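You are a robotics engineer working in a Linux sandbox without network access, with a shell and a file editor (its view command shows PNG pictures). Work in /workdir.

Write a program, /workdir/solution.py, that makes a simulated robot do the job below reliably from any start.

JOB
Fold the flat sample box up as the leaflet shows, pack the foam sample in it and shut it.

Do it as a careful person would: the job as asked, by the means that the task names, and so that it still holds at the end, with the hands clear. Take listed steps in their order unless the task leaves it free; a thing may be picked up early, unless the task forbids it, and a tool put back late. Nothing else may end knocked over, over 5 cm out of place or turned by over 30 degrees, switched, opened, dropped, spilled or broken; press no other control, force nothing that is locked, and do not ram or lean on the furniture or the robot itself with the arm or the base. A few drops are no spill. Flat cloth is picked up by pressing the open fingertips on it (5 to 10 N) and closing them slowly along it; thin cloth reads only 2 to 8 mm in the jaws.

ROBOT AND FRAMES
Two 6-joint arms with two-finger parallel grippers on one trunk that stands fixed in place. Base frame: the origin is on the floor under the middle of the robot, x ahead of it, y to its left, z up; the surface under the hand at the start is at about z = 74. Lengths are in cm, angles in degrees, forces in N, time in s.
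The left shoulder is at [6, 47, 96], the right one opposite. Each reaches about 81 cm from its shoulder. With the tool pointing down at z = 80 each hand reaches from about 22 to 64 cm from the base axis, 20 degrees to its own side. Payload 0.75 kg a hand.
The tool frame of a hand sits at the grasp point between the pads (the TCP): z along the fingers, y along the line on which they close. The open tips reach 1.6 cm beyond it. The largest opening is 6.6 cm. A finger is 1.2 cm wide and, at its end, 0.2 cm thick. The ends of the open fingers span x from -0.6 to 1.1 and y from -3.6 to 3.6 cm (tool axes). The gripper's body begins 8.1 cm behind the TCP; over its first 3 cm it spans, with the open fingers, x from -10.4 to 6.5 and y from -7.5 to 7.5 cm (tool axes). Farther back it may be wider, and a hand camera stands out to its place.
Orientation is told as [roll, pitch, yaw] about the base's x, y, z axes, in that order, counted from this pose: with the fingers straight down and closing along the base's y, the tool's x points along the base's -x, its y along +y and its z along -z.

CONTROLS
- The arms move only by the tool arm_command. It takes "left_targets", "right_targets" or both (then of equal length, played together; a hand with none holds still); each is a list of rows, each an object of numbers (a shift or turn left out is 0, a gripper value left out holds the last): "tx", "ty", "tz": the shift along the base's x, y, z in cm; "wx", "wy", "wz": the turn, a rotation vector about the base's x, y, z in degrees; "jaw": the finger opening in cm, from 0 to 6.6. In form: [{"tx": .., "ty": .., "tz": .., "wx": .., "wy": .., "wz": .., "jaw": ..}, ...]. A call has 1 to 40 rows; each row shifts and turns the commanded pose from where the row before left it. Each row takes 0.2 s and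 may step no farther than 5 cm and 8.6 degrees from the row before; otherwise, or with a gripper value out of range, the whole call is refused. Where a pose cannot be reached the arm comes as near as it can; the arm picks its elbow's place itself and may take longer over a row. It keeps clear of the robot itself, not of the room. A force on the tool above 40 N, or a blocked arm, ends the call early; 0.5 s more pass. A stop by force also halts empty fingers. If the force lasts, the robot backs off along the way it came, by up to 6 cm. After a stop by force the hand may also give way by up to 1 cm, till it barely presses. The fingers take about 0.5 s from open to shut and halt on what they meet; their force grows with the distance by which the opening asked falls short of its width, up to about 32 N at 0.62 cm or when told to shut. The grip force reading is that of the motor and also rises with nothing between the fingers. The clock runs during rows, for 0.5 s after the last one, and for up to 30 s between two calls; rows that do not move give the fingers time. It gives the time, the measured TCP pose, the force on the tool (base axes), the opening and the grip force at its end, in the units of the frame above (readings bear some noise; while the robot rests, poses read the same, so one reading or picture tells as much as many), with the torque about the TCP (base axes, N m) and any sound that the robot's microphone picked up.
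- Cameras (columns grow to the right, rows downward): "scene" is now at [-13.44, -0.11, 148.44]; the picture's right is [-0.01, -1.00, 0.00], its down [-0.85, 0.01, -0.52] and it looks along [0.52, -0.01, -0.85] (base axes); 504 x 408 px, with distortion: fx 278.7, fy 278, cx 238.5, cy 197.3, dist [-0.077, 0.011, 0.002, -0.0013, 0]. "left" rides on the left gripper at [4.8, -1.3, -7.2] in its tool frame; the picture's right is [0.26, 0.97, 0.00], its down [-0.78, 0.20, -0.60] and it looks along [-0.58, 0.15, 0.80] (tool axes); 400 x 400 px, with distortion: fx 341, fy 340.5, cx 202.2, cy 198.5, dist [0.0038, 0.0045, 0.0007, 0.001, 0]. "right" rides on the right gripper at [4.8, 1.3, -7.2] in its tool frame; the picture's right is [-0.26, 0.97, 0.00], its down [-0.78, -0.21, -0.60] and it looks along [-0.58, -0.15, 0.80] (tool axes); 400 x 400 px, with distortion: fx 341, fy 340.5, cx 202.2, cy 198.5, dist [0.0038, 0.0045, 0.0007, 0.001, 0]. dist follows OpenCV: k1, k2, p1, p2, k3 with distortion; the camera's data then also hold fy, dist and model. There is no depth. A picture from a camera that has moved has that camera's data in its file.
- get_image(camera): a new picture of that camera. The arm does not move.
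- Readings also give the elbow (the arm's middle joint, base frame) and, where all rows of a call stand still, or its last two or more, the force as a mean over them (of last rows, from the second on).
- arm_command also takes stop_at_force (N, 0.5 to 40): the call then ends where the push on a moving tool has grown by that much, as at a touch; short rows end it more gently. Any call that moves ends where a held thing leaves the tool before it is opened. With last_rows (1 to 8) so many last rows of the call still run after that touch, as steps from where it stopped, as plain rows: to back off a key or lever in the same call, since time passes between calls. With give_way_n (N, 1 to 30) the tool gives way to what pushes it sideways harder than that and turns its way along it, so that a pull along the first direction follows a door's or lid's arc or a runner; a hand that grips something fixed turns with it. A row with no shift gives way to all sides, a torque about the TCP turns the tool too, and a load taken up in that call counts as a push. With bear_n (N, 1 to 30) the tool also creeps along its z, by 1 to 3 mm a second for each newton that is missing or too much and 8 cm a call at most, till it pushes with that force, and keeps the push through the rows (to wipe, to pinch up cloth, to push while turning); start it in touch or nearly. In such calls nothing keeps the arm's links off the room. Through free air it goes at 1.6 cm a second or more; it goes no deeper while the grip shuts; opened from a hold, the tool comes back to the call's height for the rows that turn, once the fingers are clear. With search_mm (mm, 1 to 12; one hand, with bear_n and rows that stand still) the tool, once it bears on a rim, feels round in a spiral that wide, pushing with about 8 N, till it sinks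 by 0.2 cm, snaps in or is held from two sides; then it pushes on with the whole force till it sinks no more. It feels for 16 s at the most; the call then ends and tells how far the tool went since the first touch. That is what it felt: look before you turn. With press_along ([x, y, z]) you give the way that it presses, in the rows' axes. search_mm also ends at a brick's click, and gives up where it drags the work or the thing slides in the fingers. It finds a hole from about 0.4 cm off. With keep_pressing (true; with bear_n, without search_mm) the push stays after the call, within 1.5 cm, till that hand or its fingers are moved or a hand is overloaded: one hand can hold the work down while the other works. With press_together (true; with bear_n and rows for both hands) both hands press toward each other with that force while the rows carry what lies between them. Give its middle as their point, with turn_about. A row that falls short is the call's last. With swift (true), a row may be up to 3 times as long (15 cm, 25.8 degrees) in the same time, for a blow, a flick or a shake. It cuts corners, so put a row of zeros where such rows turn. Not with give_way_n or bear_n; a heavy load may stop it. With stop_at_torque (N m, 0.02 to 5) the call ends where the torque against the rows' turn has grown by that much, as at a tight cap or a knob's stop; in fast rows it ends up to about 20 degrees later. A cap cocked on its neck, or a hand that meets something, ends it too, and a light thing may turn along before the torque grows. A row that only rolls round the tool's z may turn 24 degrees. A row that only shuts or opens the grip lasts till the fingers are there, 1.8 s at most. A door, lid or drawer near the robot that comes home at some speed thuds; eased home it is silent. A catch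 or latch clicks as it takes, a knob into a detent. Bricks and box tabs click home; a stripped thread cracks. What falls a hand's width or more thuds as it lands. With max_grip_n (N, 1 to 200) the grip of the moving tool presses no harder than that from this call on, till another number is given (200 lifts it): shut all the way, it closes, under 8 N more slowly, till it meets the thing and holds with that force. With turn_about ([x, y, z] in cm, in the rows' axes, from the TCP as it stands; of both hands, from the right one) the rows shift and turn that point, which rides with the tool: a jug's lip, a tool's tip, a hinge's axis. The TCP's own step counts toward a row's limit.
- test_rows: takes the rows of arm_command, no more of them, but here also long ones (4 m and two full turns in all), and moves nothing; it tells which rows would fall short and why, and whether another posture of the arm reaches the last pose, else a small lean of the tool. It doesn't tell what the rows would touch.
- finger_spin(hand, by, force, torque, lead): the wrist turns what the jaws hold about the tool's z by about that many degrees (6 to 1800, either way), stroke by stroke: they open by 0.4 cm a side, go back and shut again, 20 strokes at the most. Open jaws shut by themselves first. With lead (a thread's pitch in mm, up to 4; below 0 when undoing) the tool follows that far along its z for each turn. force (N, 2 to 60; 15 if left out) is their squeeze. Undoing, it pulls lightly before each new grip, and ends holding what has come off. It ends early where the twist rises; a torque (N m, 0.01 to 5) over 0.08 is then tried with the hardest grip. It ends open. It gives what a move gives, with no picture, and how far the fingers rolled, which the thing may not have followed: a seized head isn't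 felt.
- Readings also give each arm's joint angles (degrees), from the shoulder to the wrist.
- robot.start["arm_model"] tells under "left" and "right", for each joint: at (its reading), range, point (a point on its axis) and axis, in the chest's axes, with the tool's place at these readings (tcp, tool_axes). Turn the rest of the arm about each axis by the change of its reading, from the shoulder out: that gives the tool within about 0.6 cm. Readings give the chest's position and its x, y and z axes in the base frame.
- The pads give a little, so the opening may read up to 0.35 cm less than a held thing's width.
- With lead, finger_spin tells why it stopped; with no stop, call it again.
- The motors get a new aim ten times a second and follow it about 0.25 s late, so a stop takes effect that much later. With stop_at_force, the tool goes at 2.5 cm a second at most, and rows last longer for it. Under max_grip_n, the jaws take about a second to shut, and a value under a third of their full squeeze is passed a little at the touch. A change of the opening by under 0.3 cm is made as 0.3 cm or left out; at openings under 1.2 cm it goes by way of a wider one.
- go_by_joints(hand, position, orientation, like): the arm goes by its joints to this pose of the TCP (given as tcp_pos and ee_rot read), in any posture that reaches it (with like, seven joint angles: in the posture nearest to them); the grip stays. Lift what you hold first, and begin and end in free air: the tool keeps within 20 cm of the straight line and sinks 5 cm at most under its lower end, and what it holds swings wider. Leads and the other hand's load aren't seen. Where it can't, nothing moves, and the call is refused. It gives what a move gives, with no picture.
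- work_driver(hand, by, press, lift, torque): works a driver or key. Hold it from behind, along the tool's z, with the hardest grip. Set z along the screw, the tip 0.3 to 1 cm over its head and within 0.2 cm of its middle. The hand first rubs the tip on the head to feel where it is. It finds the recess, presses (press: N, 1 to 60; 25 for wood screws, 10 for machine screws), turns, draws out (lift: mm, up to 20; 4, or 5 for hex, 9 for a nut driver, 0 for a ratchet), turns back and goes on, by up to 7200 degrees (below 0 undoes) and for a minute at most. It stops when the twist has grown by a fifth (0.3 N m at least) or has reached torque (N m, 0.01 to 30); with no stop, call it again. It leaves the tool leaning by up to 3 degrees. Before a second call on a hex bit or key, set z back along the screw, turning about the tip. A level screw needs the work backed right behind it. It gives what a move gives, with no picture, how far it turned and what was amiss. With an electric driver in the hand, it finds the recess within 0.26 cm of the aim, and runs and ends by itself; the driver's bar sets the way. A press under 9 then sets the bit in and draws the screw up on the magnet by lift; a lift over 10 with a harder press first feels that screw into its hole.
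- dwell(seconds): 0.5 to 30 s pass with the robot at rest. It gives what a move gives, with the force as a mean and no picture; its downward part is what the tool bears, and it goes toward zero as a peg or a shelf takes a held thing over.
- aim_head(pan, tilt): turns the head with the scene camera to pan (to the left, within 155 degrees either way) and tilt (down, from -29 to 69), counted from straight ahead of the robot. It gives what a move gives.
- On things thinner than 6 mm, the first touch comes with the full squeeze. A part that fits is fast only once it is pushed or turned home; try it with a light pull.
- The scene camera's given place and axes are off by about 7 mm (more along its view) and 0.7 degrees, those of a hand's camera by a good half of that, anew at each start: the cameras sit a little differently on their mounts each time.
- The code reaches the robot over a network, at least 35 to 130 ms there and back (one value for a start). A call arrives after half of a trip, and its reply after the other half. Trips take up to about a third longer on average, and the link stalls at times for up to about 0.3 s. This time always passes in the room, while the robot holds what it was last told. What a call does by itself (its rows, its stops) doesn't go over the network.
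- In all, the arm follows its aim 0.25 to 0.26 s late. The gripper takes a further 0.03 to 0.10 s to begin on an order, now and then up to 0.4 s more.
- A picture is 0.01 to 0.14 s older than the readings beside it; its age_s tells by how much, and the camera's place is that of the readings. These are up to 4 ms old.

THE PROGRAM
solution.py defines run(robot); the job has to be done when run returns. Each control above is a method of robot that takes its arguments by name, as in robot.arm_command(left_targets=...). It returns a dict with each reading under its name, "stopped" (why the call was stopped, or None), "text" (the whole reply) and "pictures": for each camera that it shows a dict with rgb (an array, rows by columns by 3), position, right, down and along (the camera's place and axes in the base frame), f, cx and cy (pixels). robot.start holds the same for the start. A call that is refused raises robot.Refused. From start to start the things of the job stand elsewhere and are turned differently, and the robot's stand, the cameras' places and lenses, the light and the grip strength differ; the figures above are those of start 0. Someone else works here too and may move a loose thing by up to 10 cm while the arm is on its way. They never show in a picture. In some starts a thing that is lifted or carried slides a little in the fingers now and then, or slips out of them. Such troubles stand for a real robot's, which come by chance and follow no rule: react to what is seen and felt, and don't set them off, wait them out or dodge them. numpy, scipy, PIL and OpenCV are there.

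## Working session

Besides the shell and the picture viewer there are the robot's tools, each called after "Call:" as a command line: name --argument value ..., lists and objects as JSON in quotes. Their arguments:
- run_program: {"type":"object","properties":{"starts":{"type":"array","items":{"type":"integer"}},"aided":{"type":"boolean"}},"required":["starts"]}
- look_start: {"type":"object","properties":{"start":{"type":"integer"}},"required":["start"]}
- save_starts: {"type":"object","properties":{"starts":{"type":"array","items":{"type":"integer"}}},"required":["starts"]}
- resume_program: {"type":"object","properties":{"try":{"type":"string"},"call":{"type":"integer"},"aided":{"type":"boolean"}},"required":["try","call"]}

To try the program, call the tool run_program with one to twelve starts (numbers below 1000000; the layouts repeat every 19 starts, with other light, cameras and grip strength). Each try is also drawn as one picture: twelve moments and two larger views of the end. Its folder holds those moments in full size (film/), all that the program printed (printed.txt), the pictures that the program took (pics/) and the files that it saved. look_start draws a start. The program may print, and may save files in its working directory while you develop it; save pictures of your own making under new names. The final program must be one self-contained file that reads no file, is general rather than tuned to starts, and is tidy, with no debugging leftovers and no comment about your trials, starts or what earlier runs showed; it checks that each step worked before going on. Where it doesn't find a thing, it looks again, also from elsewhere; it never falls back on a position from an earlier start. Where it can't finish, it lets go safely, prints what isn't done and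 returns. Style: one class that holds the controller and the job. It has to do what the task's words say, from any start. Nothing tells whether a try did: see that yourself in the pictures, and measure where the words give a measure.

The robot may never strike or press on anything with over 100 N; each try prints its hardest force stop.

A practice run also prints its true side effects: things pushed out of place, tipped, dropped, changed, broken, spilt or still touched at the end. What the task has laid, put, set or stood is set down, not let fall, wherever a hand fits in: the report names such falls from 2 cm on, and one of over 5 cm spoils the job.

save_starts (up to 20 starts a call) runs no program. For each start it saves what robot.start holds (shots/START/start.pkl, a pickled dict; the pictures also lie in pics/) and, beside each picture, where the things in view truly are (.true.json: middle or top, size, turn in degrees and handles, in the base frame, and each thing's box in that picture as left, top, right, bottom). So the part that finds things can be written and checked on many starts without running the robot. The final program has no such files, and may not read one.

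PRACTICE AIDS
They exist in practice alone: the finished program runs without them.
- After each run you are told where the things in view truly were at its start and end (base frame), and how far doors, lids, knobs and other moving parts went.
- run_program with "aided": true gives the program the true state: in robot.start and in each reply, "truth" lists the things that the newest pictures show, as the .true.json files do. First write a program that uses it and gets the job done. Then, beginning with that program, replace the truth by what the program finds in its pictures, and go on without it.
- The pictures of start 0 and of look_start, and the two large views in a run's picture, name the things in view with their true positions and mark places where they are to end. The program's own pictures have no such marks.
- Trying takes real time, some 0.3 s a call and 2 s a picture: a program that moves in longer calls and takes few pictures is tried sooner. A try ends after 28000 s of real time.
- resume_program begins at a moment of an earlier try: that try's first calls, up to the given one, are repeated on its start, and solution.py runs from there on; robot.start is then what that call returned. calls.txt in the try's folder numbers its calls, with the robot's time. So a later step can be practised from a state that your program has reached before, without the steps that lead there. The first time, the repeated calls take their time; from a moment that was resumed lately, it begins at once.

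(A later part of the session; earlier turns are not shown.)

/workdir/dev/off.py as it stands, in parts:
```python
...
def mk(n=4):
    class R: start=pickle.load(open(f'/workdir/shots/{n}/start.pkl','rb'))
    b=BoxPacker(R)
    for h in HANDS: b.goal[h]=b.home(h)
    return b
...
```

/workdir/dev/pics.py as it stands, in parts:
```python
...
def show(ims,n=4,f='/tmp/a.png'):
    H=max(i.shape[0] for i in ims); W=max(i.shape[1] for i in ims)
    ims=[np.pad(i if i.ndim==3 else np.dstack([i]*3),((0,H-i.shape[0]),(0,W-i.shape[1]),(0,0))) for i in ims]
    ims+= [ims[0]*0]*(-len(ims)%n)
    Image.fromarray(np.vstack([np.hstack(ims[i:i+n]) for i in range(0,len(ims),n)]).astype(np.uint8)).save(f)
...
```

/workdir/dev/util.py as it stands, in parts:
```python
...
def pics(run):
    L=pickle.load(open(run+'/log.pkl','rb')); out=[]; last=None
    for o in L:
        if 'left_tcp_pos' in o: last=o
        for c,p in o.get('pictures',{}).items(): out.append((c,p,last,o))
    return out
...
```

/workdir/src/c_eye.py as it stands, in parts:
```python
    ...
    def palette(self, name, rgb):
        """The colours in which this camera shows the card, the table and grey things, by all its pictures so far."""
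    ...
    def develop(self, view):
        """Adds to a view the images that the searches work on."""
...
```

View /tmp/a.png

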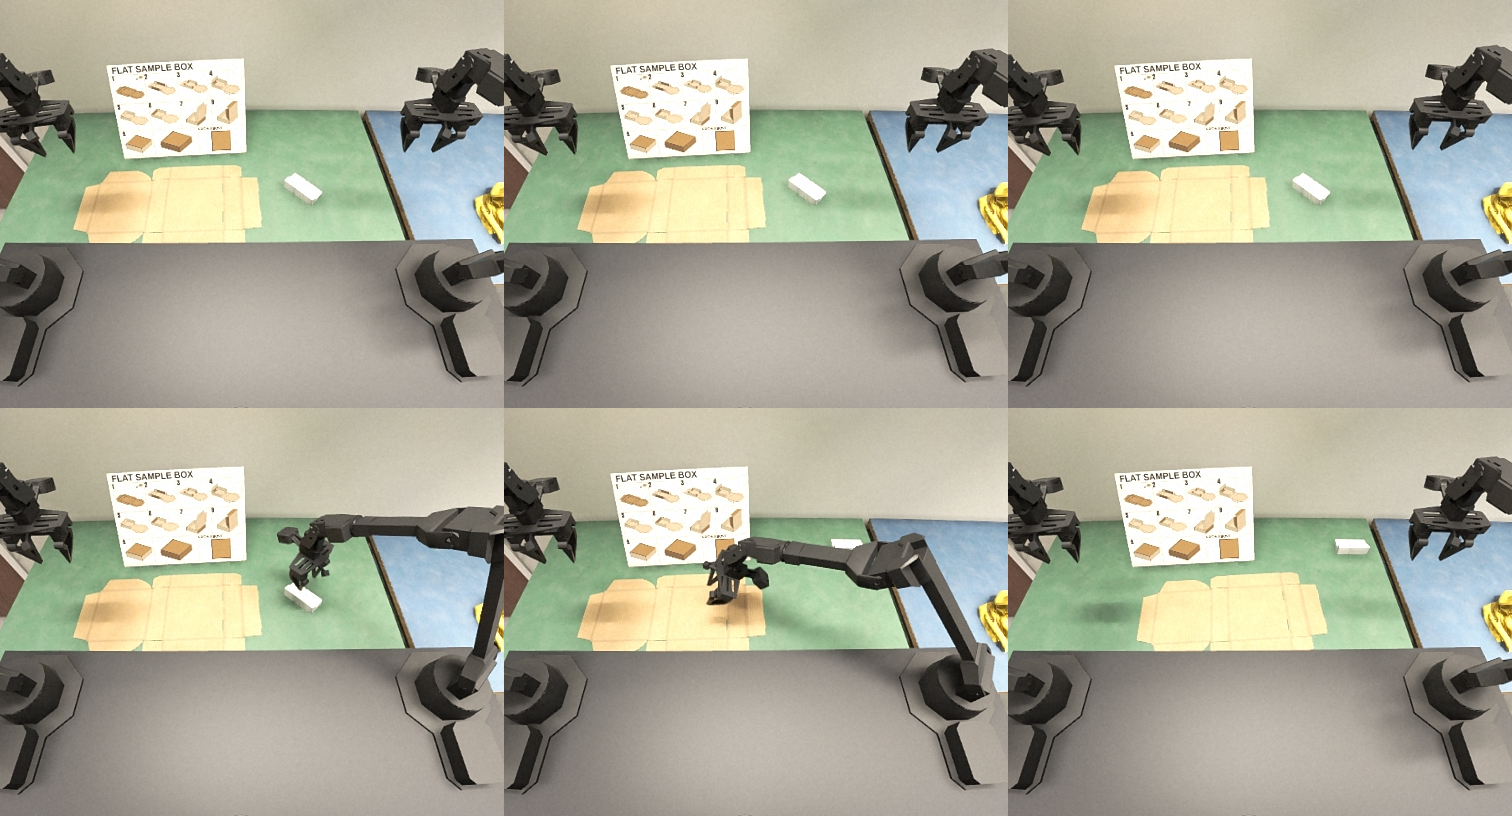

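```bash
cd /workdir && cat dev/pics.py; sed -n 1,140p src/a_head.py; grep -n "def look" -A45 src/d_hand.py
```

```text
exec(open('/workdir/dev/off.py').read())
import json,os
from PIL import Image
def allviews(cams=('scene',)):
    out=[]
    for n in list(range(19))+list(range(100,140)):
        b=mk(n)
        for c in cams:
            v=dict(b.robot.start['pictures'][c],name=c)
            if c in HANDS: v['q']=b.q[c].copy(); v['jaw']=OPEN
            T={}
            for cc in ('scene','left','right'):
                T.update({t['name'].replace('flat sample box ',''):t for t in json.load(open(f'/workdir/shots/{n}/pics/000_{cc}.true.json'))['things']})
            out.append((n,b,v,T))
    return out
def homeviews():
    out=[]
    for f in sorted(glob.glob('/workdir/runs/060*/log.pkl')):
        l=pickle.load(open(f,'rb'))[0]; n=int(f[-10:-8]); b=mk(n%19)
        T={t['name'].replace('flat sample box ',''):t for cc in ('scene','left','right') for t in json.load(open(f'/workdir/shots/{n%19}/pics/000_{cc}.true.json'))['things']}
        out.append((n,b,l['view'],T))
    return out
def tbox(T): t=T['flat sample box']; return pose((*t['centre'][:2],TABLE),(0,0,t['yaw']))
def show(ims,n=4,f='/tmp/a.png'):
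    H=max(i.shape[0] for i in ims); W=max(i.shape[1] for i in ims)
    ims=[np.pad(i if i.ndim==3 else np.dstack([i]*3),((0,H-i.shape[0]),(0,W-i.shape[1]),(0,0))) for i in ims]
    ims+= [ims[0]*0]*(-len(ims)%n)
    Image.fromarray(np.vstack([np.hstack(ims[i:i+n]) for i in range(0,len(ims),n)]).astype(np.uint8)).save(f)
LAY={}
for f in glob.glob('/workdir/shots/*/pics/*.true.json'):
    LAY.setdefault(int(f.split('/')[3])%19,{}).update({t['name']:t for t in json.load(open(f))['things']})
for f in glob.glob('/workdir/runs/060*/log.pkl'):
    LAY[int(f[-10:-8])%19].update(pickle.load(open(f,'rb'))[0]['T'])
def truths(n):
    T=LAY[n%19]; L=T.get('leaflet for the sample box'); f=T['foam sample']
    return tbox(T), L and level((*L['centre'][:2],L['yaw']+90))@pose((-9.65,0,0)), level((*f['centre'][:2],f['yaw']))
pl=lambda T:np.r_[T[:2,3],turn_of(T)[2]] if T is not None else np.full(3,np.nan)
def dpl(A,B):
    d=pl(A)-pl(B); d[2]=(d[2]+180)%360-180; return d
def draw(b,im,v,eye,P,c,k=1):
    P=np.concatenate([np.linspace(a,b,20) for a,b in zip(P,np.roll(P,-1,0))])
    for p in b.project(v,eye,P):
        if np.isfinite(p).all(): cv2.circle(im,tuple(np.int32(p)),k,c,-1)
def overlay(b,v,eye,box,fold,k=5,spread=.35,raw=False):
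    P=b.edge_points(box,fold)[0]; px=b.project(v,eye,P); w=np.zeros(len(P)); i,_,lk=b.profiles(v,eye,box,fold,(-spread,0,spread)); w[i]=lk.max(1)
    lo=np.maximum(np.nanmin(px,0)-10,0).astype(int); hi=(np.nanmax(px,0)+10).astype(int)
    im=cv2.resize(v['rgb'][lo[1]:hi[1],lo[0]:hi[0]],None,fx=k,fy=k,interpolation=cv2.INTER_CUBIC)
    if not raw:
      for p,e in zip(px,w):
        if e!=0 and np.isfinite(p).all(): cv2.circle(im,tuple(np.int32((p-lo+.5)*k)),1 if k<5 else 2,(0,0,255) if e>.15 else (255,0,0) if e<-.15 else (255,255,0),-1)
    return im
"""Folds the flat sample box as its leaflet shows, packs the foam sample in it and shuts it.

Lengths are in cm and angles in degrees. Poses are 4 x 4 matrices. The box's frame lies on the
table under the middle of its floor, with y toward the lid and x toward the far side wall.
"""
import itertools
import re

import cv2
import numpy as np
from scipy.ndimage import distance_transform_edt, map_coordinates
from scipy.optimize import least_squares
from scipy.spatial.transform import Rotation

HANDS = ('left', 'right')
SIGN = {'left': 1, 'right': -1}
OTHER = {'left': 'right', 'right': 'left'}
TABLE = 74.0
OPEN = 6.6
CARD = 0.16

# The arms: play in each joint, and sag for each cm by which the hand's weight levers on it.
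PLAY = np.array([0.16, 1.2, 0.4, 0.22, 0.22, 0.19])
SAG = np.array([0.0, 0.028, 0.013, 0.06, 0.017, 0.0])
# The middle of a fingertip's edge, and balls (x, y, z, radius) round the gripper's body, in tool axes.
TIP = np.array([0.3, 0.0, 1.6])
BODY = np.array([(0, -5.2, -9.6, 2.7), (0, -1.8, -9.6, 2.7), (0, 1.8, -9.6, 2.7), (0, 5.2, -9.6, 2.7),
                 (5.2, 0, -7.8, 2.2), (-7.8, 0, -11.5, 3.0), (-4, 0, -12.5, 2.5),
                 (0, 0, -13.5, 3.5), (0, 0, -17, 3.5), (0, 0, -20, 3.6)])
# The front edge and the top of the robot's own platform.
PLATFORM = (17.0, 83.5)
# The table's depth and width, the leaflet's width and height, and the foam's length, width and
# height with the height of its base and the width of its ridge.
TABLE_TOP = (61, 122)
LEAFLET = (42, 27)
FOAM = (11.0, 5.6, 3.4, 2.0, 1.8)
# The colours of the card, the table and all grey things under white light.
COLOURS = np.array([(1.14, 1, 0.755), (0.77, 1, 0.81), (1, 1, 1)])
# The points of a plan view of the table.
PLAN = np.dstack(np.meshgrid(np.arange(0, 100, 0.5), np.arange(-70, 85, 0.5), [TABLE], indexing='ij'))

# The cut of the card. For each panel: its parent, a point on its crease, the direction in which
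# it leads away from that crease, and its outline, all as the card lies flat.
PANELS = {
    'floor': (None, (0, 0), (0, 1), [(-9.62, -9.05), (9.62, -9.05), (9.62, 8.85), (-9.62, 8.85)]),
    'front': ('floor', (0, -9.05), (0, -1), [(-9.65, -14.3), (9.65, -14.3), (9.65, -9.05), (-9.65, -9.05)]),
    'top': ('front', (0, -14.3), (0, -1), [(-9.38, -14.8), (9.38, -14.8), (9.38, -14.3), (-9.38, -14.3)]),
    'inner': ('top', (0, -14.8), (0, -1), [(-9.07, -19.85), (9.07, -19.85), (9.38, -14.8), (-9.38, -14.8)]),
    'back': ('floor', (0, 8.85), (0, 1), [(-9.6, 8.85), (9.6, 8.85), (9.6, 14.0), (-9.6, 14.0)]),
    'lid': ('back', (0, 14.0), (0, 1), [(-9.25, 14.0), (9.25, 14.0), (9.25, 31.15), (-9.25, 31.15)]),
    'flap': ('lid', (0, 31.15), (0, 1), [(-8.85, 31.15), (8.85, 31.15), (7.65, 35.58), (-7.65, 35.58)]),
}
for _end, _s in (('far', 1), ('near', -1)):
    for _name, _parent, _at, _way, _outline in (
            ('side', 'floor', (9.62, 0), (1, 0), [(9.62, -8.85), (14.78, -8.85), (14.78, 8.62), (9.62, 8.62)]),
            ('front ear', f'{_end} side', (12, -8.85), (0, -1),
             [(9.81, -14.9), (13.62, -14.9), (14.64, -12.88), (14.64, -8.85), (9.81, -8.85)]),
            ('back ear', f'{_end} side', (12, 8.62), (0, 1),
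             [(9.81, 8.62), (14.64, 8.62), (14.64, 12.2), (13.64, 14.23), (9.81, 14.23)]),
            ('wing', 'lid', (9.25, 22), (1, 0), [(9.25, 14.42), (9.9, 14.5), (10.81, 14.95), (12.17, 16.41),
                                                 (13.74, 19.27), (13.74, 28.88), (9.25, 30.65)])):
        PANELS[f'{_end} {_name}'] = (_parent, (_s * _at[0], _at[1]), (_s * _way[0], _way[1]),
                                     [(_s * x, y) for x, y in _outline[::_s]])
NAMES = list(PANELS)
SIDES, WINGS = ('far side', 'near side'), ('far wing', 'near wing')
EARS = ('near back ear', 'far back ear', 'near front ear', 'far front ear')
# The width of a side, and the angle from which a finger can sweep it up.
SIDE, AJAR = 5.16, 8
# Where along the front wall the right hand lifts it and where it tucks the inner wall in, and how low it grips it then.
LIFT, PINCH, GRIP = -3.0, 4.5, 1.4
# How the back wall and the lid stand, once bent, while the wings are rolled in.
AIRY = {'back': 36, 'lid': 33}
# The ranges in which these folds are looked for while the lid is being shut.
LID = {'back': (0, 100), 'lid': (-15, 100), 'flap': (0, 110)}
# The place (x, y, yaw) at which both arms reach the box best.
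BENCH = np.array([36.0, 2.0, 3.0])
# Room (cm, or thirds of a joint's degrees) with which the box is left where it is, and beyond which more is no better.
ENOUGH, AMPLE = 2.0, 3.5


def unit(v):
    v = np.asarray(v, float)
    return v / np.linalg.norm(v, axis=-1, keepdims=True)


def pose(at=(0, 0, 0), turn=(0, 0, 0)):
    """The pose with this place and this rotation vector."""
    T = np.eye(4)
    T[:3, :3] = cv2.Rodrigues(np.radians(np.asarray(turn, float)))[0]
    T[:3, 3] = at
    return T


def level(place):
    """The pose on the table at (x, y, yaw)."""
    return pose((*place[:2], TABLE), (0, 0, place[2]))


def place_of(T):
    return np.r_[T[:2, 3], np.degrees(np.arctan2(T[1, 0], T[0, 0]))]


def apart(place, other):
    """How far two places are apart, with ten degrees counted as 4 cm."""
    return np.linalg.norm((place - other) * (1, 1, 0.4))


def inverse(T):
    return np.linalg.inv(T)


def carry(T, points):
    return np.asarray(points, float) @ T[:3, :3].T + T[:3, 3]


def turn_of(R):
    return Rotation.from_matrix(R[..., :3, :3]).as_rotvec(degrees=True)


def spin(axis, angles):
    """Rotation matrices about the y (1) or z (2) axis."""
    c, s = np.cos(np.radians(angles)), np.sin(np.radians(angles))
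    i, j = (axis + 1) % 3, (axis + 2) % 3
    R = np.zeros(np.shape(angles) + (3, 3))
    R[..., axis, axis] = 1
    R[..., i, i], R[..., j, j], R[..., i, j], R[..., j, i] = c, c, -s, s
    return R


def sin(a):
    return np.sin(np.radians(a))


def cos(a):
    return np.cos(np.radians(a))


def heading(a):
    """The direction at this angle in a crease's frame."""
    return np.array([cos(a), 0, sin(a)])
214:    def look(self, free=None, hand=None):
215-        """Looks where the box is and how the free folds (name: range) stand, and gives the scene view.
216-
217-        A poor fit is tried again from other guesses.
218-        """
219-        free, box, fold, fits = free or {}, self.box, self.fold, []
220-        guesses = [{}] + [{name: low + f * (high - low) for name, (low, high) in free.items()}
221-                          for f in (0.2, 0.4, 0.7, 0.9) if free]
222-        for _ in range(2):
223-            views = [self.snap(camera) for camera in ('scene', hand) if camera]
224-            for guess in guesses:
225-                self.box, self.fold = box, {**fold, **guess}
226-                good, bad = self.track(views, free)
227-                if good > 60 and bad < 0.35 * good:
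228-                    fits.append((good - 2 * bad - 15 * bool(guess), -len(fits), self.box, self.fold))
229-                    if bad < 0.12 * good:
230-                        break
231-            if fits:
232-                self.box, self.fold = max(fits)[2:]
233-                return views[0]
234-        self.box, self.fold = box, fold
235-        raise Stuck('the box does not look as it should')
236-
237-    def check_place(self, free=None):
238-        """Looks again whether the box still lies where it did."""
239-        before = place_of(self.box)
240-        self.look(free)
241-        if np.abs((place_of(self.box) - before) / (2.5, 2.5, 7)).max() > 1:
242-            raise Stuck('the box has moved')
243-
244-    def lever(self, h, T):
245-        """The level line from a shoulder to this pose; the shorter it is, the harder the hand presses."""
246-        return T[:2, 3] - self.links[h][0][:2]
247-
248-    def hold(self, h, way, then=(), push=1.4):
249-        """Holds the box down along a holding way."""
250-        self.approach(h, way, then=then)
251-        self.check_place()
252-        self.go(h, way[:2], 2.5)
253-        self.settle(h)
254-        self.pressing[h] = 0
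255-        self.go(h, way[2:3], 0.6)
256-        self.pressing[h] = push * min(1, np.linalg.norm(self.lever(h, self.tool(h))) / 48)
257-        self.play(h, [(self.goal[h], self.jaw[h])])
258-
259-    def pinch(self, h, way, then=()):
```

```bash
cd /workdir && cat dev/lidtest.py dev/lidcmp.py; ls dev; ls runs | wc -l; ls shots | wc -l; nproc
```

```text
import sys,glob,pickle,numpy as np,os
src=open(sys.argv[1]).read(); exec(src)
part=int(sys.argv[2]); out=[]
fs=[f for f in sorted(glob.glob('/workdir/runs/08[3-9]*/log.pkl'))][part::2]
for f in fs:
    d=os.path.dirname(f)
    ck=glob.glob(d+'/ck_prepare_lid.pkl')
    if not ck: continue
    L=pickle.load(open(f,'rb')); b=BoxPacker.__new__(BoxPacker); b.__dict__.update(pickle.load(open(ck[0],'rb')))
    for l in L:
        if 'free' not in l or l['view']['name']!='scene' or not l['truth'] or not ({'far wing','back'}&set(l['free'])): continue
        b.box,b.fold=l['box'],dict(l['fold']); b.mount['scene']=l['mount']
        v=b.develop(dict(l['view'])); b.snap=lambda c:v
        try: b.look(l['free']); ok=True
        except Stuck: ok=False
        TN={'back':'back wall','lid':'lid','flap':'lid flap','far wing':'right lid wing','near wing':'left lid wing'}
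        out.append((d[14:],l['n'],ok,{k:(b.fold[k],l['truth'][1][k]) for k in l['free'] if TN.get(k) in l['fresh']}))
pickle.dump(out,open(sys.argv[1]+f'.{part}.pkl','wb'))
import sys,pickle,numpy as np
R={v:sum((pickle.load(open(f'/tmp/{v}.py.{p}.pkl','rb')) for p in (0,1)),[]) for v in sys.argv[1:]}
for v,r in R.items():
    print(v,len(r),'failed',sum(not x[2] for x in r))
    for k in ('back','lid','flap','far wing','near wing'):
        e=np.array([x[3][k][0]-x[3][k][1] for x in r if k in x[3] and x[2]])
        print('  ',k,len(e),'median %.1f  mad %.1f  >10: %d  >20: %d'%(np.median(e),np.median(abs(e-np.median(e))),(abs(e)>10).sum(),(abs(e)>20).sum()))
for xs in zip(*R.values()):
    bad=[{k:(round(a),round(t)) for k,(a,t) in x[3].items() if abs(a-t)>15} for x in xs]
    if any(bad): print(xs[0][:2],*bad)
an.py
ba.py
base.py
cal.py
ed.py
ends.py
fing.py
flat.py
foamfit.py
foamtest.py
forces.py
harness.py
kin.py
lay.py
lidcmp.py
lidtest.py
mont.py
off.py
old
pics.py
pl.sh
plan.py
sab.py
seq.py
track.py
util.py
vw.py
why.py
y1.py
y2.py
y3.py
y4.py
y5.py
192
59
2
```

```bash
cd /workdir && cat dev/off.py; cat runs/092_start275/pics/099_scene.json; cat > /tmp/t1.py <<'E'
exec(open('/workdir/dev/pics.py').read())
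def load(d,f):
    j=json.load(open(f'{d}/pics/{f}.json')); v={k:(np.array(x) if isinstance(x,list) else x) for k,x in j.items()}
    v['rgb']=np.array(Image.open(f'{d}/pics/{f}.png').convert('RGB')); v['name']=f.split('_')[1]; return v
d='/workdir/runs/092_start275'
b=mk(9); b.hues={}
ims=[]
for f in sorted(glob.glob(d+'/pics/*_scene.png')):
    f=os.path.basename(f)[:-4]
    if f[:3]=='000': continue
    v=b.develop(load(d,f))
    if f[:3] in('005','099'):
        print(b.palette('scene',np.float32(v['rgb'])+1))
        for r,c in ((205,240),(205,120),(200,80),(205,340),(300,250)): print(v['rgb'][r-2:r+3,c-2:c+3].mean((0,1)),v['cues'][r-2:r+3,c-2:c+3].mean((0,1)))
        ims+=[v['rgb'],np.clip(128+127*v['cues'][...,0],0,255),np.clip(128+60*v['cues'][...,1],0,255)]
show(ims,3)
E
python3 /tmp/t1.py
```

```text
import sys,pickle,glob,types,numpy as np
np.set_printoptions(precision=1,suppress=True,linewidth=220)
src=''.join(open(f).read() for f in sorted(glob.glob('/workdir/src/[a-y]_*.py')))
exec(compile(src,'src','exec'),globals())
def mk(n=4):
    class R: start=pickle.load(open(f'/workdir/shots/{n}/start.pkl','rb'))
    b=BoxPacker(R)
    for h in HANDS: b.goal[h]=b.home(h)
    return b
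def fmap(b,f,xs=range(27,43,2),ys=range(-12,17,4),yaws=(-10,0,10,20,30)):
    print('      '+'   '.join(f'yaw {w:3d} y={ys[0]}..{ys[-1]}'.ljust(3*len(ys)) for w in yaws))
    for x in xs:
        row=[]
        for w in yaws:
            s=''
            for y in ys:
                b.box=pose((x,y,TABLE),(0,0,w))
                for h in HANDS: b.goal[h]=b.home(h)
                m=f(); s+='  .' if m<0 else f'{min(m,9):3.0f}'
            row.append(s)
        print(f'x={x:3d}',' | '.join(row))
def held(b,h,at):
    way=b.holding_way(h,at); m=b.merit(h,b.box,way); b.goal[h]=b.ik(h,b.placed(h,b.box,way)[-1][0]); return m
{"position": [-13.12, -0.02, 148.77], "right": [-0.0025, -1.0, 0.0], "down": [-0.828, 0.0021, -0.5607], "along": [0.5607, -0.0014, -0.828], "f": 291.1, "cx": 238.5, "cy": 197.3, "fy": 290.3, "dist": [-0.077, 0.011, 0.002, -0.0013, 0], "model": "radial", "age_s": 0.043}[[1.2 1.  0.7]
 [0.8 1.  0.8]
 [1.  1.  0.9]]
[253.  239.2 183.2] [0.3 0.4 1.2]
[231.2 192.  131.9] [1.  1.2 1. ]
[141.7 155.4 116.4] [-0.4 -0.3  0.8]
[160.6 195.  154.2] [-0.9 -1.   1. ]
[185.2 178.5 167.9] [-0.  -0.   0.9]
[[1.2 1.  0.7]
 [0.8 1.  0.8]
 [1.  1.  0.9]]
[254.1 250.4 191.7] [0.1 0.2 1.3]
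[123.4 154.9 118.9] [-1.  -0.9  0.8]
[118.  148.4 113.3] [-1.  -0.8  0.8]
[159.  194.2 152.3] [-0.9 -1.   1. ]
[185.1 178.4 168.3] [-0.  -0.   0.9]
```

View /tmp/a.png

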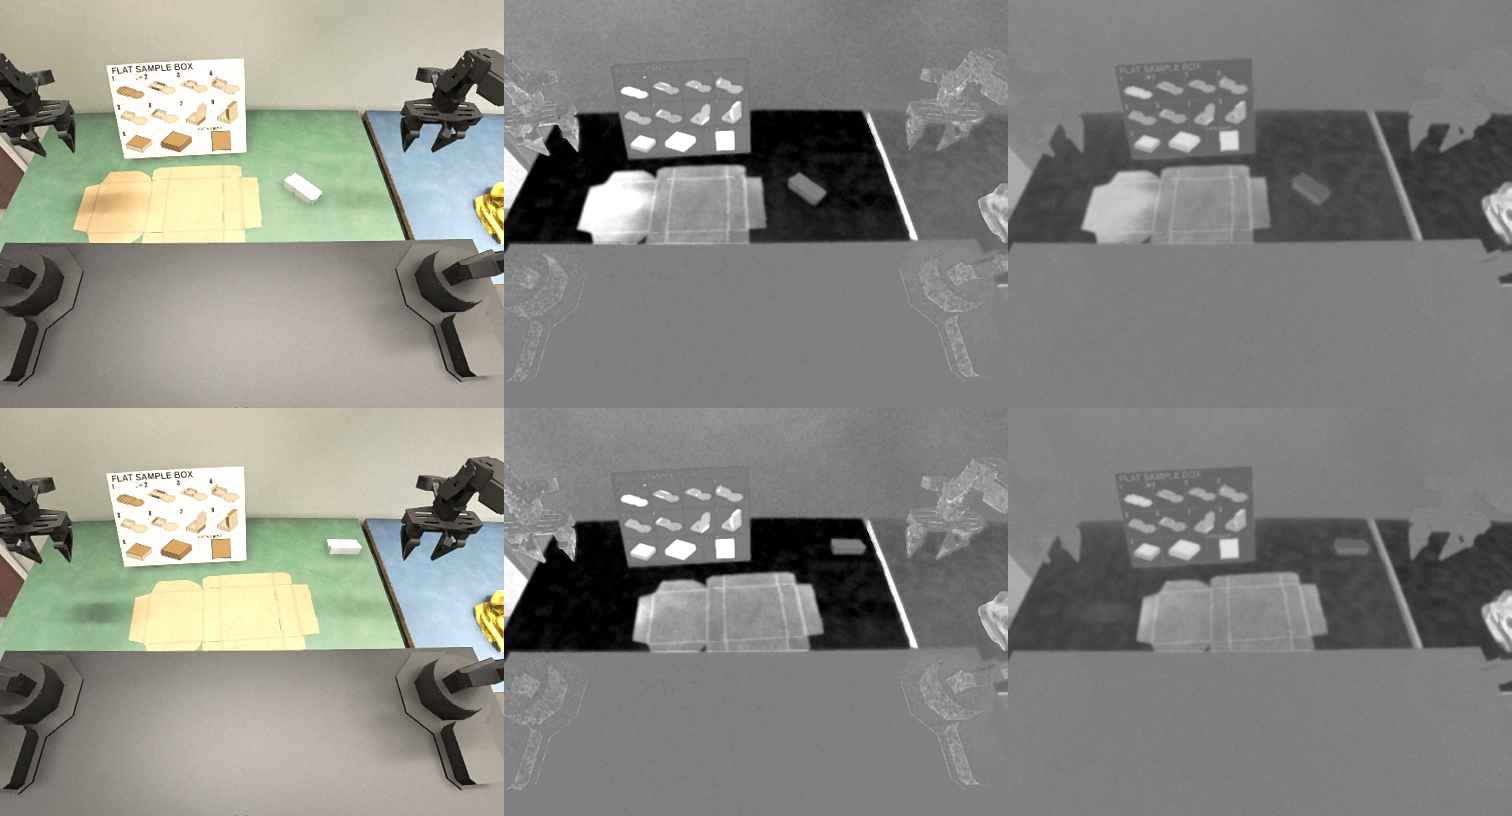

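```bash
cd /workdir && cat > /tmp/t2.py <<'E'
import glob,os,numpy as np,cv2
from PIL import Image
seen={}
for d in sorted(glob.glob('/workdir/runs/*_start*'))+glob.glob('/workdir/shots/*'):
    n=int(d.split('start')[-1]) if 'runs' in d else int(d.split('/')[-1])
    if n in seen: continue
    r={}
    for c in ('scene','left','right'):
        fs=sorted(glob.glob(f'{d}/pics/*_{c}.png'))
        fs=fs[1:4] if len(fs)>1 else fs
        best=None
        for f in fs:
            a=cv2.blur(np.float32(Image.open(f).convert('RGB')),(5,5))+1
            m=(a[...,0]>0.99*a[...,1])&(a[...,2]<0.82*a[...,1])&(a[...,2]>0.5*a[...,1])&(a[...,1]>60)
            if c=='scene': m[:100]=0; m[260:]=0
            if m.sum()<2000: continue
            p=np.percentile(a[m],75,axis=0)
            if best is None or p[1]>best[1]: best=p
        r[c]=best
    if r['scene'] is not None: seen[n]=r
for c in ('scene','left','right'):
    L=sorted([(round(r[c][1]),n,np.round(r[c]).astype(int).tolist()) for n,r in seen.items() if r[c] is not None])
    print(c,len(L),'dark',L[:4],'median',L[len(L)//2],'bright',L[-9:])
E
python3 /tmp/t2.py
```

```text
scene 134 dark [(126, 253, [149, 126, 94]), (135, 20, [164, 135, 92]), (135, 208, [165, 135, 97]), (143, 57, [172, 143, 103])] median (179, 101, [204, 179, 145]) bright [(214, 274, [236, 214, 163]), (218, 221, [243, 218, 169]), (219, 124, [241, 219, 172]), (223, 113, [238, 223, 180]), (225, 56, [245, 225, 180]), (228, 216, [238, 228, 138]), (234, 12, [256, 234, 186]), (234, 48, [255, 234, 184]), (247, 275, [255, 247, 189])]
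left 134 dark [(114, 25, [144, 114, 81]), (121, 120, [139, 121, 97]), (122, 117, [136, 122, 91]), (126, 57, [160, 126, 90])] median (170, 259, [192, 170, 130]) bright [(213, 65, [241, 213, 163]), (217, 15, [255, 217, 154]), (217, 221, [237, 217, 168]), (218, 13, [235, 218, 171]), (219, 274, [254, 219, 167]), (221, 12, [239, 221, 178]), (221, 44, [246, 221, 180]), (225, 62, [246, 225, 176]), (235, 46, [255, 235, 188])]
right 130 dark [(105, 122, [119, 105, 76]), (132, 19, [181, 132, 99]), (135, 123, [156, 135, 108]), (136, 57, [163, 136, 101])] median (177, 11, [207, 177, 132]) bright [(218, 16, [242, 218, 176]), (218, 124, [229, 218, 150]), (219, 269, [244, 219, 165]), (225, 6, [249, 225, 178]), (226, 113, [255, 226, 176]), (228, 62, [243, 228, 185]), (249, 221, [255, 249, 194]), (255, 273, [255, 255, 201]), (256, 213, [256, 256, 197])]
```

```bash
cd /workdir && cat src/e_job.py | sed -n 1,330p
```

```text
    # ------------------------------------------------------------------ the job

    def search(self, find):
        """Gives what a finder makes of the scene view, with the head turned elsewhere if need be."""
        for pan, tilt in ((0, 56), (0, 56), (-25, 56), (25, 56), (0, 42)):
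            self.aim_head(pan, tilt)
            found = find(self.snap('scene'))
            if found is not None:
                break
        self.aim_head(0, 56)
        return found

    def aim_head(self, pan, tilt):
        if self.head != (pan, tilt):
            self.head = pan, tilt
            self.note(self.robot.aim_head(pan=pan, tilt=tilt))

    def take_stock(self, free=None):
        """Looks, with the hands out of the way, at the foam and at the box with these or the last free folds."""
        self.free = free or self.free
        self.foam = self.find_foam(self.look(self.free))
        if self.foam is None and not self.packed:
            self.foam = self.search(self.find_foam)

    def get_ready(self):
        """Finds everything and learns, from the flat card, how the hands and cameras truly stand."""
        for h in HANDS:
            self.play(h, [(p, OPEN) for p in self.sweep([self.goal[h], self.home(h)])])
        self.box = None
        self.box = self.search(self.find_box)
        if self.box is None:
            raise Stuck('the flat box is not to be seen')
        view, place = self.snap('scene'), 1 + max((s[1] for s in self.sightings), default=0)
        if not self.add_sighting(view, place):
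            raise Stuck('the flat box is not seen well')
        self.calibrate()
        for h in HANDS:
            if sum(s[0]['name'] == h for s in self.sightings) >= 5:
                continue
            self.table, self.leaflet = self.find_table(view)
            self.take_stock()
            known = len(self.sightings)
            self.survey(h, place, 7)
            self.go_home()
            self.refine([view], {}, 0.7, [])
            before = place_of(self.box)
            self.look()
            if np.abs((place_of(self.box) - before) / (0.4, 0.4, 1.5)).max() > 1:
                del self.sightings[known:]
                raise Stuck('the box has moved')
            if len(self.sightings) < known + 3:
                raise Stuck(f'the {h} hand does not see the box well')
        self.table, self.leaflet = self.find_table(view)

    def raise_sides(self):
        far, near = SIDES
        for _ in range(7):
            self.take_stock()
            if self.fold[far] < 78:
                self.raise_side(far)
            elif self.fold[near] < AJAR:
                self.crack_near_side()
            elif self.fold[near] < 78:
                self.raise_side(near)
            else:
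                return
        raise Stuck('the sides do not stay up')

    def crack_near_side(self):
        """One hand pins the near side while the other tips the floor up, so that the side stays ajar."""
        options = {}
        for inward, slant, h, along, lean in itertools.product((0, 12), (0, 14), HANDS, (4, 0), (0, 20)):
            way = self.tipping_way('far side', SIGN[h] * along, -SIGN[h] * lean, (14, 28, 42), slant)
            spot = pose((-12.6, -SIGN[h] * 3, 0), (0, inward, 0))
            pin = within(spot, self.holding_way(OTHER[h], (0, 0), CARD, 20, 0, 1.3))
            options[h, along, lean, slant, inward] = [(OTHER[h], pin, [way])]
        (other, pin, (way,)), = options[self.arrange(options, self.shape(tipped=self.tipped('far side', 42)))]
        h = OTHER[other]
        self.hold(other, pin, [way])
        self.pinch(h, way)
        self.free.update({'near side': (0, 110), 'near wing': (0, 40)})
        self.go(h, way[2:], 1)
        self.dwell(3)
        self.go(h, way[3:1:-1], 1)
        self.lift_off(other)
        self.go(h, [(way[1][0], 0)], 1)
        self.fold.update({'near side': 15, 'near wing': 10})
        self.go(h, way[1::-1])
        self.go_home()

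    def raise_side(self, name):
        """Bends a side over so far that it springs back to stand square."""
        options, over = {}, 155 + 3 * min(self.bends[name], 2)
        for h, along, spot in itertools.product(HANDS, (4.5, 0), (5, 12)):
            along *= SIGN[h]
            way = self.prying_way(name, along)[::2] + self.sweeping_way(h, name, along, (60, 90, 125, over))
            options[h, along, spot] = [(OTHER[h], self.holding_way(OTHER[h], (0, -SIGN[h] * spot)), [way])]
        key = h, along, _ = self.arrange(options, self.shape({name: 25}))
        (other, hold, (way,)), = options[key]
        self.hold(other, hold, [way], 2.2)
        self.approach(h, way)
        self.look()
        self.free[name] = (0, 110)
        if self.fold[name] < AJAR:
            self.pry(h, name, along)
        start = self.fold[name]
        self.go(h, within(self.crease(name, along), [self.chisel(SIDE + 0.8, max(0.1, SIDE * sin(start) - 1.1))]))
        self.pressing[h] = 0
        self.go(h, self.sweeping_way(h, name, along, [*np.linspace(start, 90, 6), 110, 130, 145, over]), 0.8)
        self.dwell(6)
        del self.pressing[h]
        self.fold[name] = 86
        self.bends[name] += 1
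        self.free.update({ear: (-50, 10) for ear in EARS if PANELS[ear][0] == name})
        back = self.sweeping_way(h, name, along, (135, 110, 80, 60))
        self.go(h, back + [(pose((0, 0, 4.5)) @ back[-1][0], OPEN)])
        self.lift_off(other)
        self.go_home(h, other)

    def ear_task(self, name, spot):
        holder, start = 'right' if 'back' in name else 'left', self.fold[name]
        way = self.rolling_way(name, [start], 3.5, -3) + self.rolling_way(name, np.linspace(start, 160, 6))
        return holder, self.holding_way(holder, (0, SIGN[holder] * spot)), [way]

    def fold_ears(self, ears=EARS):
        """Bends in those of these ears that stand out, and tells whether any did."""
        free = self.free
        for rounds in range(8):
            self.take_stock({name: (-50, 110) for name in ears})
            left = [name for name in ears if self.fold[name] < 80]
            if not left:
                self.free = free
                return rounds > 0
            options = {(name, spot): [self.ear_task(name, spot)] for name in left for spot in (2, 0)}
            name, spot = self.arrange(options)
            holder, hold, _ = self.ear_task(name, spot)
            pair = [name]
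            for twin in left:
                tasks = options[twin, spot]
                if twin != name and tasks[0][0] == holder and not self.foam_in_way(place_of(self.box), tasks):
                    if self.merit(holder, hold, then=tasks[0][2] + options[name, spot][0][2], other=False) > 1.5:
                        pair.append(twin)
            self.hold(holder, hold, [options[name, spot][0][2][0] for name in pair])
            for name in pair:
                self.look()
                self.roll(OTHER[holder], name, 158 + 3 * min(self.bends[name], 2), 2)
            self.go_home(OTHER[holder])
            self.lift_off(holder)
            self.go_home()
        raise Stuck('the ears do not stay in')

    def front_tasks(self):
        tuck = self.tucking_way()
        return [('left', self.tipping_way('near side', 2, -15, (12, 0)), [self.lifting_way()[::2] + tuck[::2]]),
                ('right', tuck[::4], [self.latching_way()])]

    def fold_front(self):
        self.take_stock({'front': (0, 100), 'inner': (0, 130)})
        if self.fold['front'] < 75:
            self.clicks = 0
            self.raise_front()
            self.tuck_inner_wall()
            self.latch()
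        elif self.clicks < 2:
            task = 'right', self.pinching_way('front', PINCH, (8, 1.1), 3), [self.latching_way()]
            self.arrange({'latch': [task]})
            self.pinch(*task)
            self.latch()
        self.go_home()
        self.look({'front': (30, 100), 'inner': (0, 100)})
        if self.fold['front'] < 75:
            self.fold.update(top=0, inner=110)
        if self.fold['front'] < 75 or self.clicks < 2:
            raise Stuck('the tabs did not click home')
        self.fold.update(dict.fromkeys(('front', 'top', 'inner', *SIDES, *EARS[2:]), 90))

    def raise_front(self):
        """The left hand tips the box to let the right one under the front wall, then holds it while that is bent up."""
        tasks = self.front_tasks()
        self.arrange({'front': tasks})
        flat = self.fold['front'] < 25
        if flat and self.fold_ears():
            self.arrange({'front': tasks})
        self.pinch(*tasks[0])
        self.look()
        way, (tipped, down) = self.lifting_way(), tasks[0][1][2:]
        self.approach('right', (way if flat else way[-1:]) + self.tucking_way(), then=[self.latching_way()])
        if flat:
            self.go('right', way[1:2])
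            self.settle('right')
            self.go('left', [tipped])
            self.go('right', way[2:3], 0.7)
            self.go('left', [down], 1)
        self.pressing['left'] = 1
        self.go('left', [down])
        if flat:
            self.go('right', way[3:-4], 1)
            self.dwell(1.5)
            self.go('right', way[-4:])
            self.fold.update(front=48)
            self.look(self.free)
            if self.fold['front'] < 25:
                raise Stuck('the front wall did not come up')

    def tuck_inner_wall(self):
        way = self.tucking_way()
        self.go('right', way[:1])
        self.go('right', way[1:10], 0.7)
        self.fold.update(front=51, inner=100)
        self.pressing['right'] = 0
        for step in way[10:-1]:
            self.go('right', [step], 0.7, max_grip_n=7)
        self.go('right', way[-1:], 0.5, max_grip_n=200)
        for _ in range(12):
            if self.reading['right_opening'] >= 0.8:
                self.dwell(2)
        if not 0.4 < self.reading['right_opening'] < 0.8:
            raise Stuck('the inner wall did not go down')
        self.lift_off('left')

    def latch(self):
        """The left hand presses on the wall's top, with the right hand's jaws loosely round it, till the tabs click."""
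        held, y = self.box, -8.65
        self.fold.update(front=90, top=90, inner=90)
        self.look()
        self.approach('left', self.latching_way())
        for nudge in (0.3, 0.2, 0.2, 0.2):
            way = self.latching_way(y)
            self.go('left', way[1:2])
            self.settle('left')
            for self.pressing['left'] in (0.5, 2.5, 3.5):
                self.go('left', way[2:], 0.5)
                _, aside, sunk = self.miss('left') @ self.box[:3, :3]
                if sunk < 0.6 and self.pressing['left'] > 1 and not self.jaw['right']:
                    self.go('right', self.pinching_way('front', PINCH, [1.1], 1.5), frame=held)
                if sunk > 0.6 or self.clicks >= 2:
                    break
            del self.pressing['left']
            if self.clicks >= 2:
                break
            # Back from the side on which the fingertip slipped off; else nearer to the inner wall.
            y += nudge * (np.sign(aside) if sunk > 0.6 else 1)
        self.go('left', way[:1])
        self.go_home('left')
        self.go('right', self.pinching_way('front', PINCH, [1.1, 8], 3), frame=held)

    def lid_way(self, name):
        """The left hand's way to bend the back wall, a wing or the flap."""
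        if name in WINGS:
            return [self.rolling_way(name, [0], 3.5, -7, AIRY) + self.rolling_way(name, range(0, 171, 34), folds=AIRY)
                    + self.rolling_way(name, [130, 90], 2.7, -7, AIRY)]
        if name == 'flap':
            return [self.flap_way([(35, 32, 0)], 4, 7) + self.flap_way([(20, 2, a) for a in (0, 60, 124)], 0, 2.2)]
        return [self.dressing_way(), self.slipping_way() + self.raising_way()]

    def lid_work(self):
        """The panels of the lid's end that are still to be bent, in their order."""
        # The scene camera makes the near wing look a little farther in than it is, and the far one less.
        left = [name for name, skew in zip(WINGS, (2.5, -2.5))
                if not self.bends[name] or self.fold[name] + skew < 86 - 2 * self.bends[name]]
        if left and (not self.bends['back'] or self.fold['back'] + self.fold['lid'] < 35):
            left.insert(0, 'back')
        return left + ['flap'] * int(self.fold['flap'] < 52)

    def prepare_lid(self):
        """Bends the back wall up, then the lid's wings and its flap in, while the right hand holds the front wall."""
        free = {'back': (0, 70), 'lid': (-15, 60), **{name: (0, 110 if self.bends[name] else 20) for name in WINGS}}
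        self.take_stock({**free, 'flap': (-50, 100)} if self.bends['flap'] else free)
        grip = self.pinching_way('front', 0, (8, GRIP))
        for _ in range(14):
            left, holding = self.lid_work(), self.jaw['right'] == 0
            if holding and (not left or min(self.merit('left', way) for way in self.lid_way(left[0])) < 1.5):
                self.go_home('left')
                self.lift_off('right')
                self.go_home()
                self.take_stock()
                continue
            if not left:
                return
            if not holding:
                tasks = [('right', grip, [way for name in left for way in self.lid_way(name)])]
                low = self.shape({'back': {'back': 10, 'lid': 0}, 'flap': {'back': 20, 'lid': 2}}.get(left[0], AIRY))
                if self.best_place(tasks, BENCH, low)[1] < ENOUGH - 0.2:
                    tasks = [('right', grip, self.lid_way(left[0]))]
                self.arrange({'lid': tasks}, low)
                if self.fold['back'] < 15 and self.fold_ears(EARS[:2]):
                    continue
                self.pinch(*tasks[0])
            if left[0] == 'back':
                self.raise_back()
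            elif left[0] == 'flap':
                self.bend_flap()
            else:
                self.roll('left', left[0], 163 + 3 * min(self.bends[left[0]], 2), 4)
            self.look(self.free)
            if left[0] == 'back':
                if self.fold['back'] < 15 and not self.bends['back']:
                    raise Stuck('the back wall does not come up')
                self.bends['back'] += 1
        raise Stuck('the wings and the flap do not stay in')

    def raise_back(self):
        """The left hand takes the lid up by its flap; while that lies flat, the right tips the tray to let it under."""
        way = self.raising_way()
        if self.fold['back'] < 15:
            self.approach('left', self.dressing_way())
            self.go('left', self.dressing_way()[1:], 2)
        if self.fold['back'] + self.fold['lid'] > 14:
            self.take_flap(way, 1.5)
        else:
            under, grip = self.slipping_way(), self.pinching_way('front', 0, [GRIP], 0)
            self.approach('left', under + way)
            self.go('left', under[1:2])
            self.settle('left')
            self.go('right', within(pose((0, -9.1, 0), (15, 0, 0)) @ pose((0, 9.1, 0)), grip))
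            self.go('left', under[2:3])
            self.go('right', grip)
            self.go('left', under[3:4])
            self.go('left', under[4:])
        self.go('left', way[:-3])
        self.dwell(2)
        self.go('left', way[-3:])
        self.dwell(3)
        self.fold.update(back=30, lid=33, flap=-2)
        rest = [(36, 36, 0)]
        self.go('left', self.flap_way(rest) + self.flap_way(rest, 4) + self.flap_way(rest, 4, 7))

    def take_flap(self, then, reach):
        """The left hand grips the flap of the raised lid, ready to go on along this way."""
```

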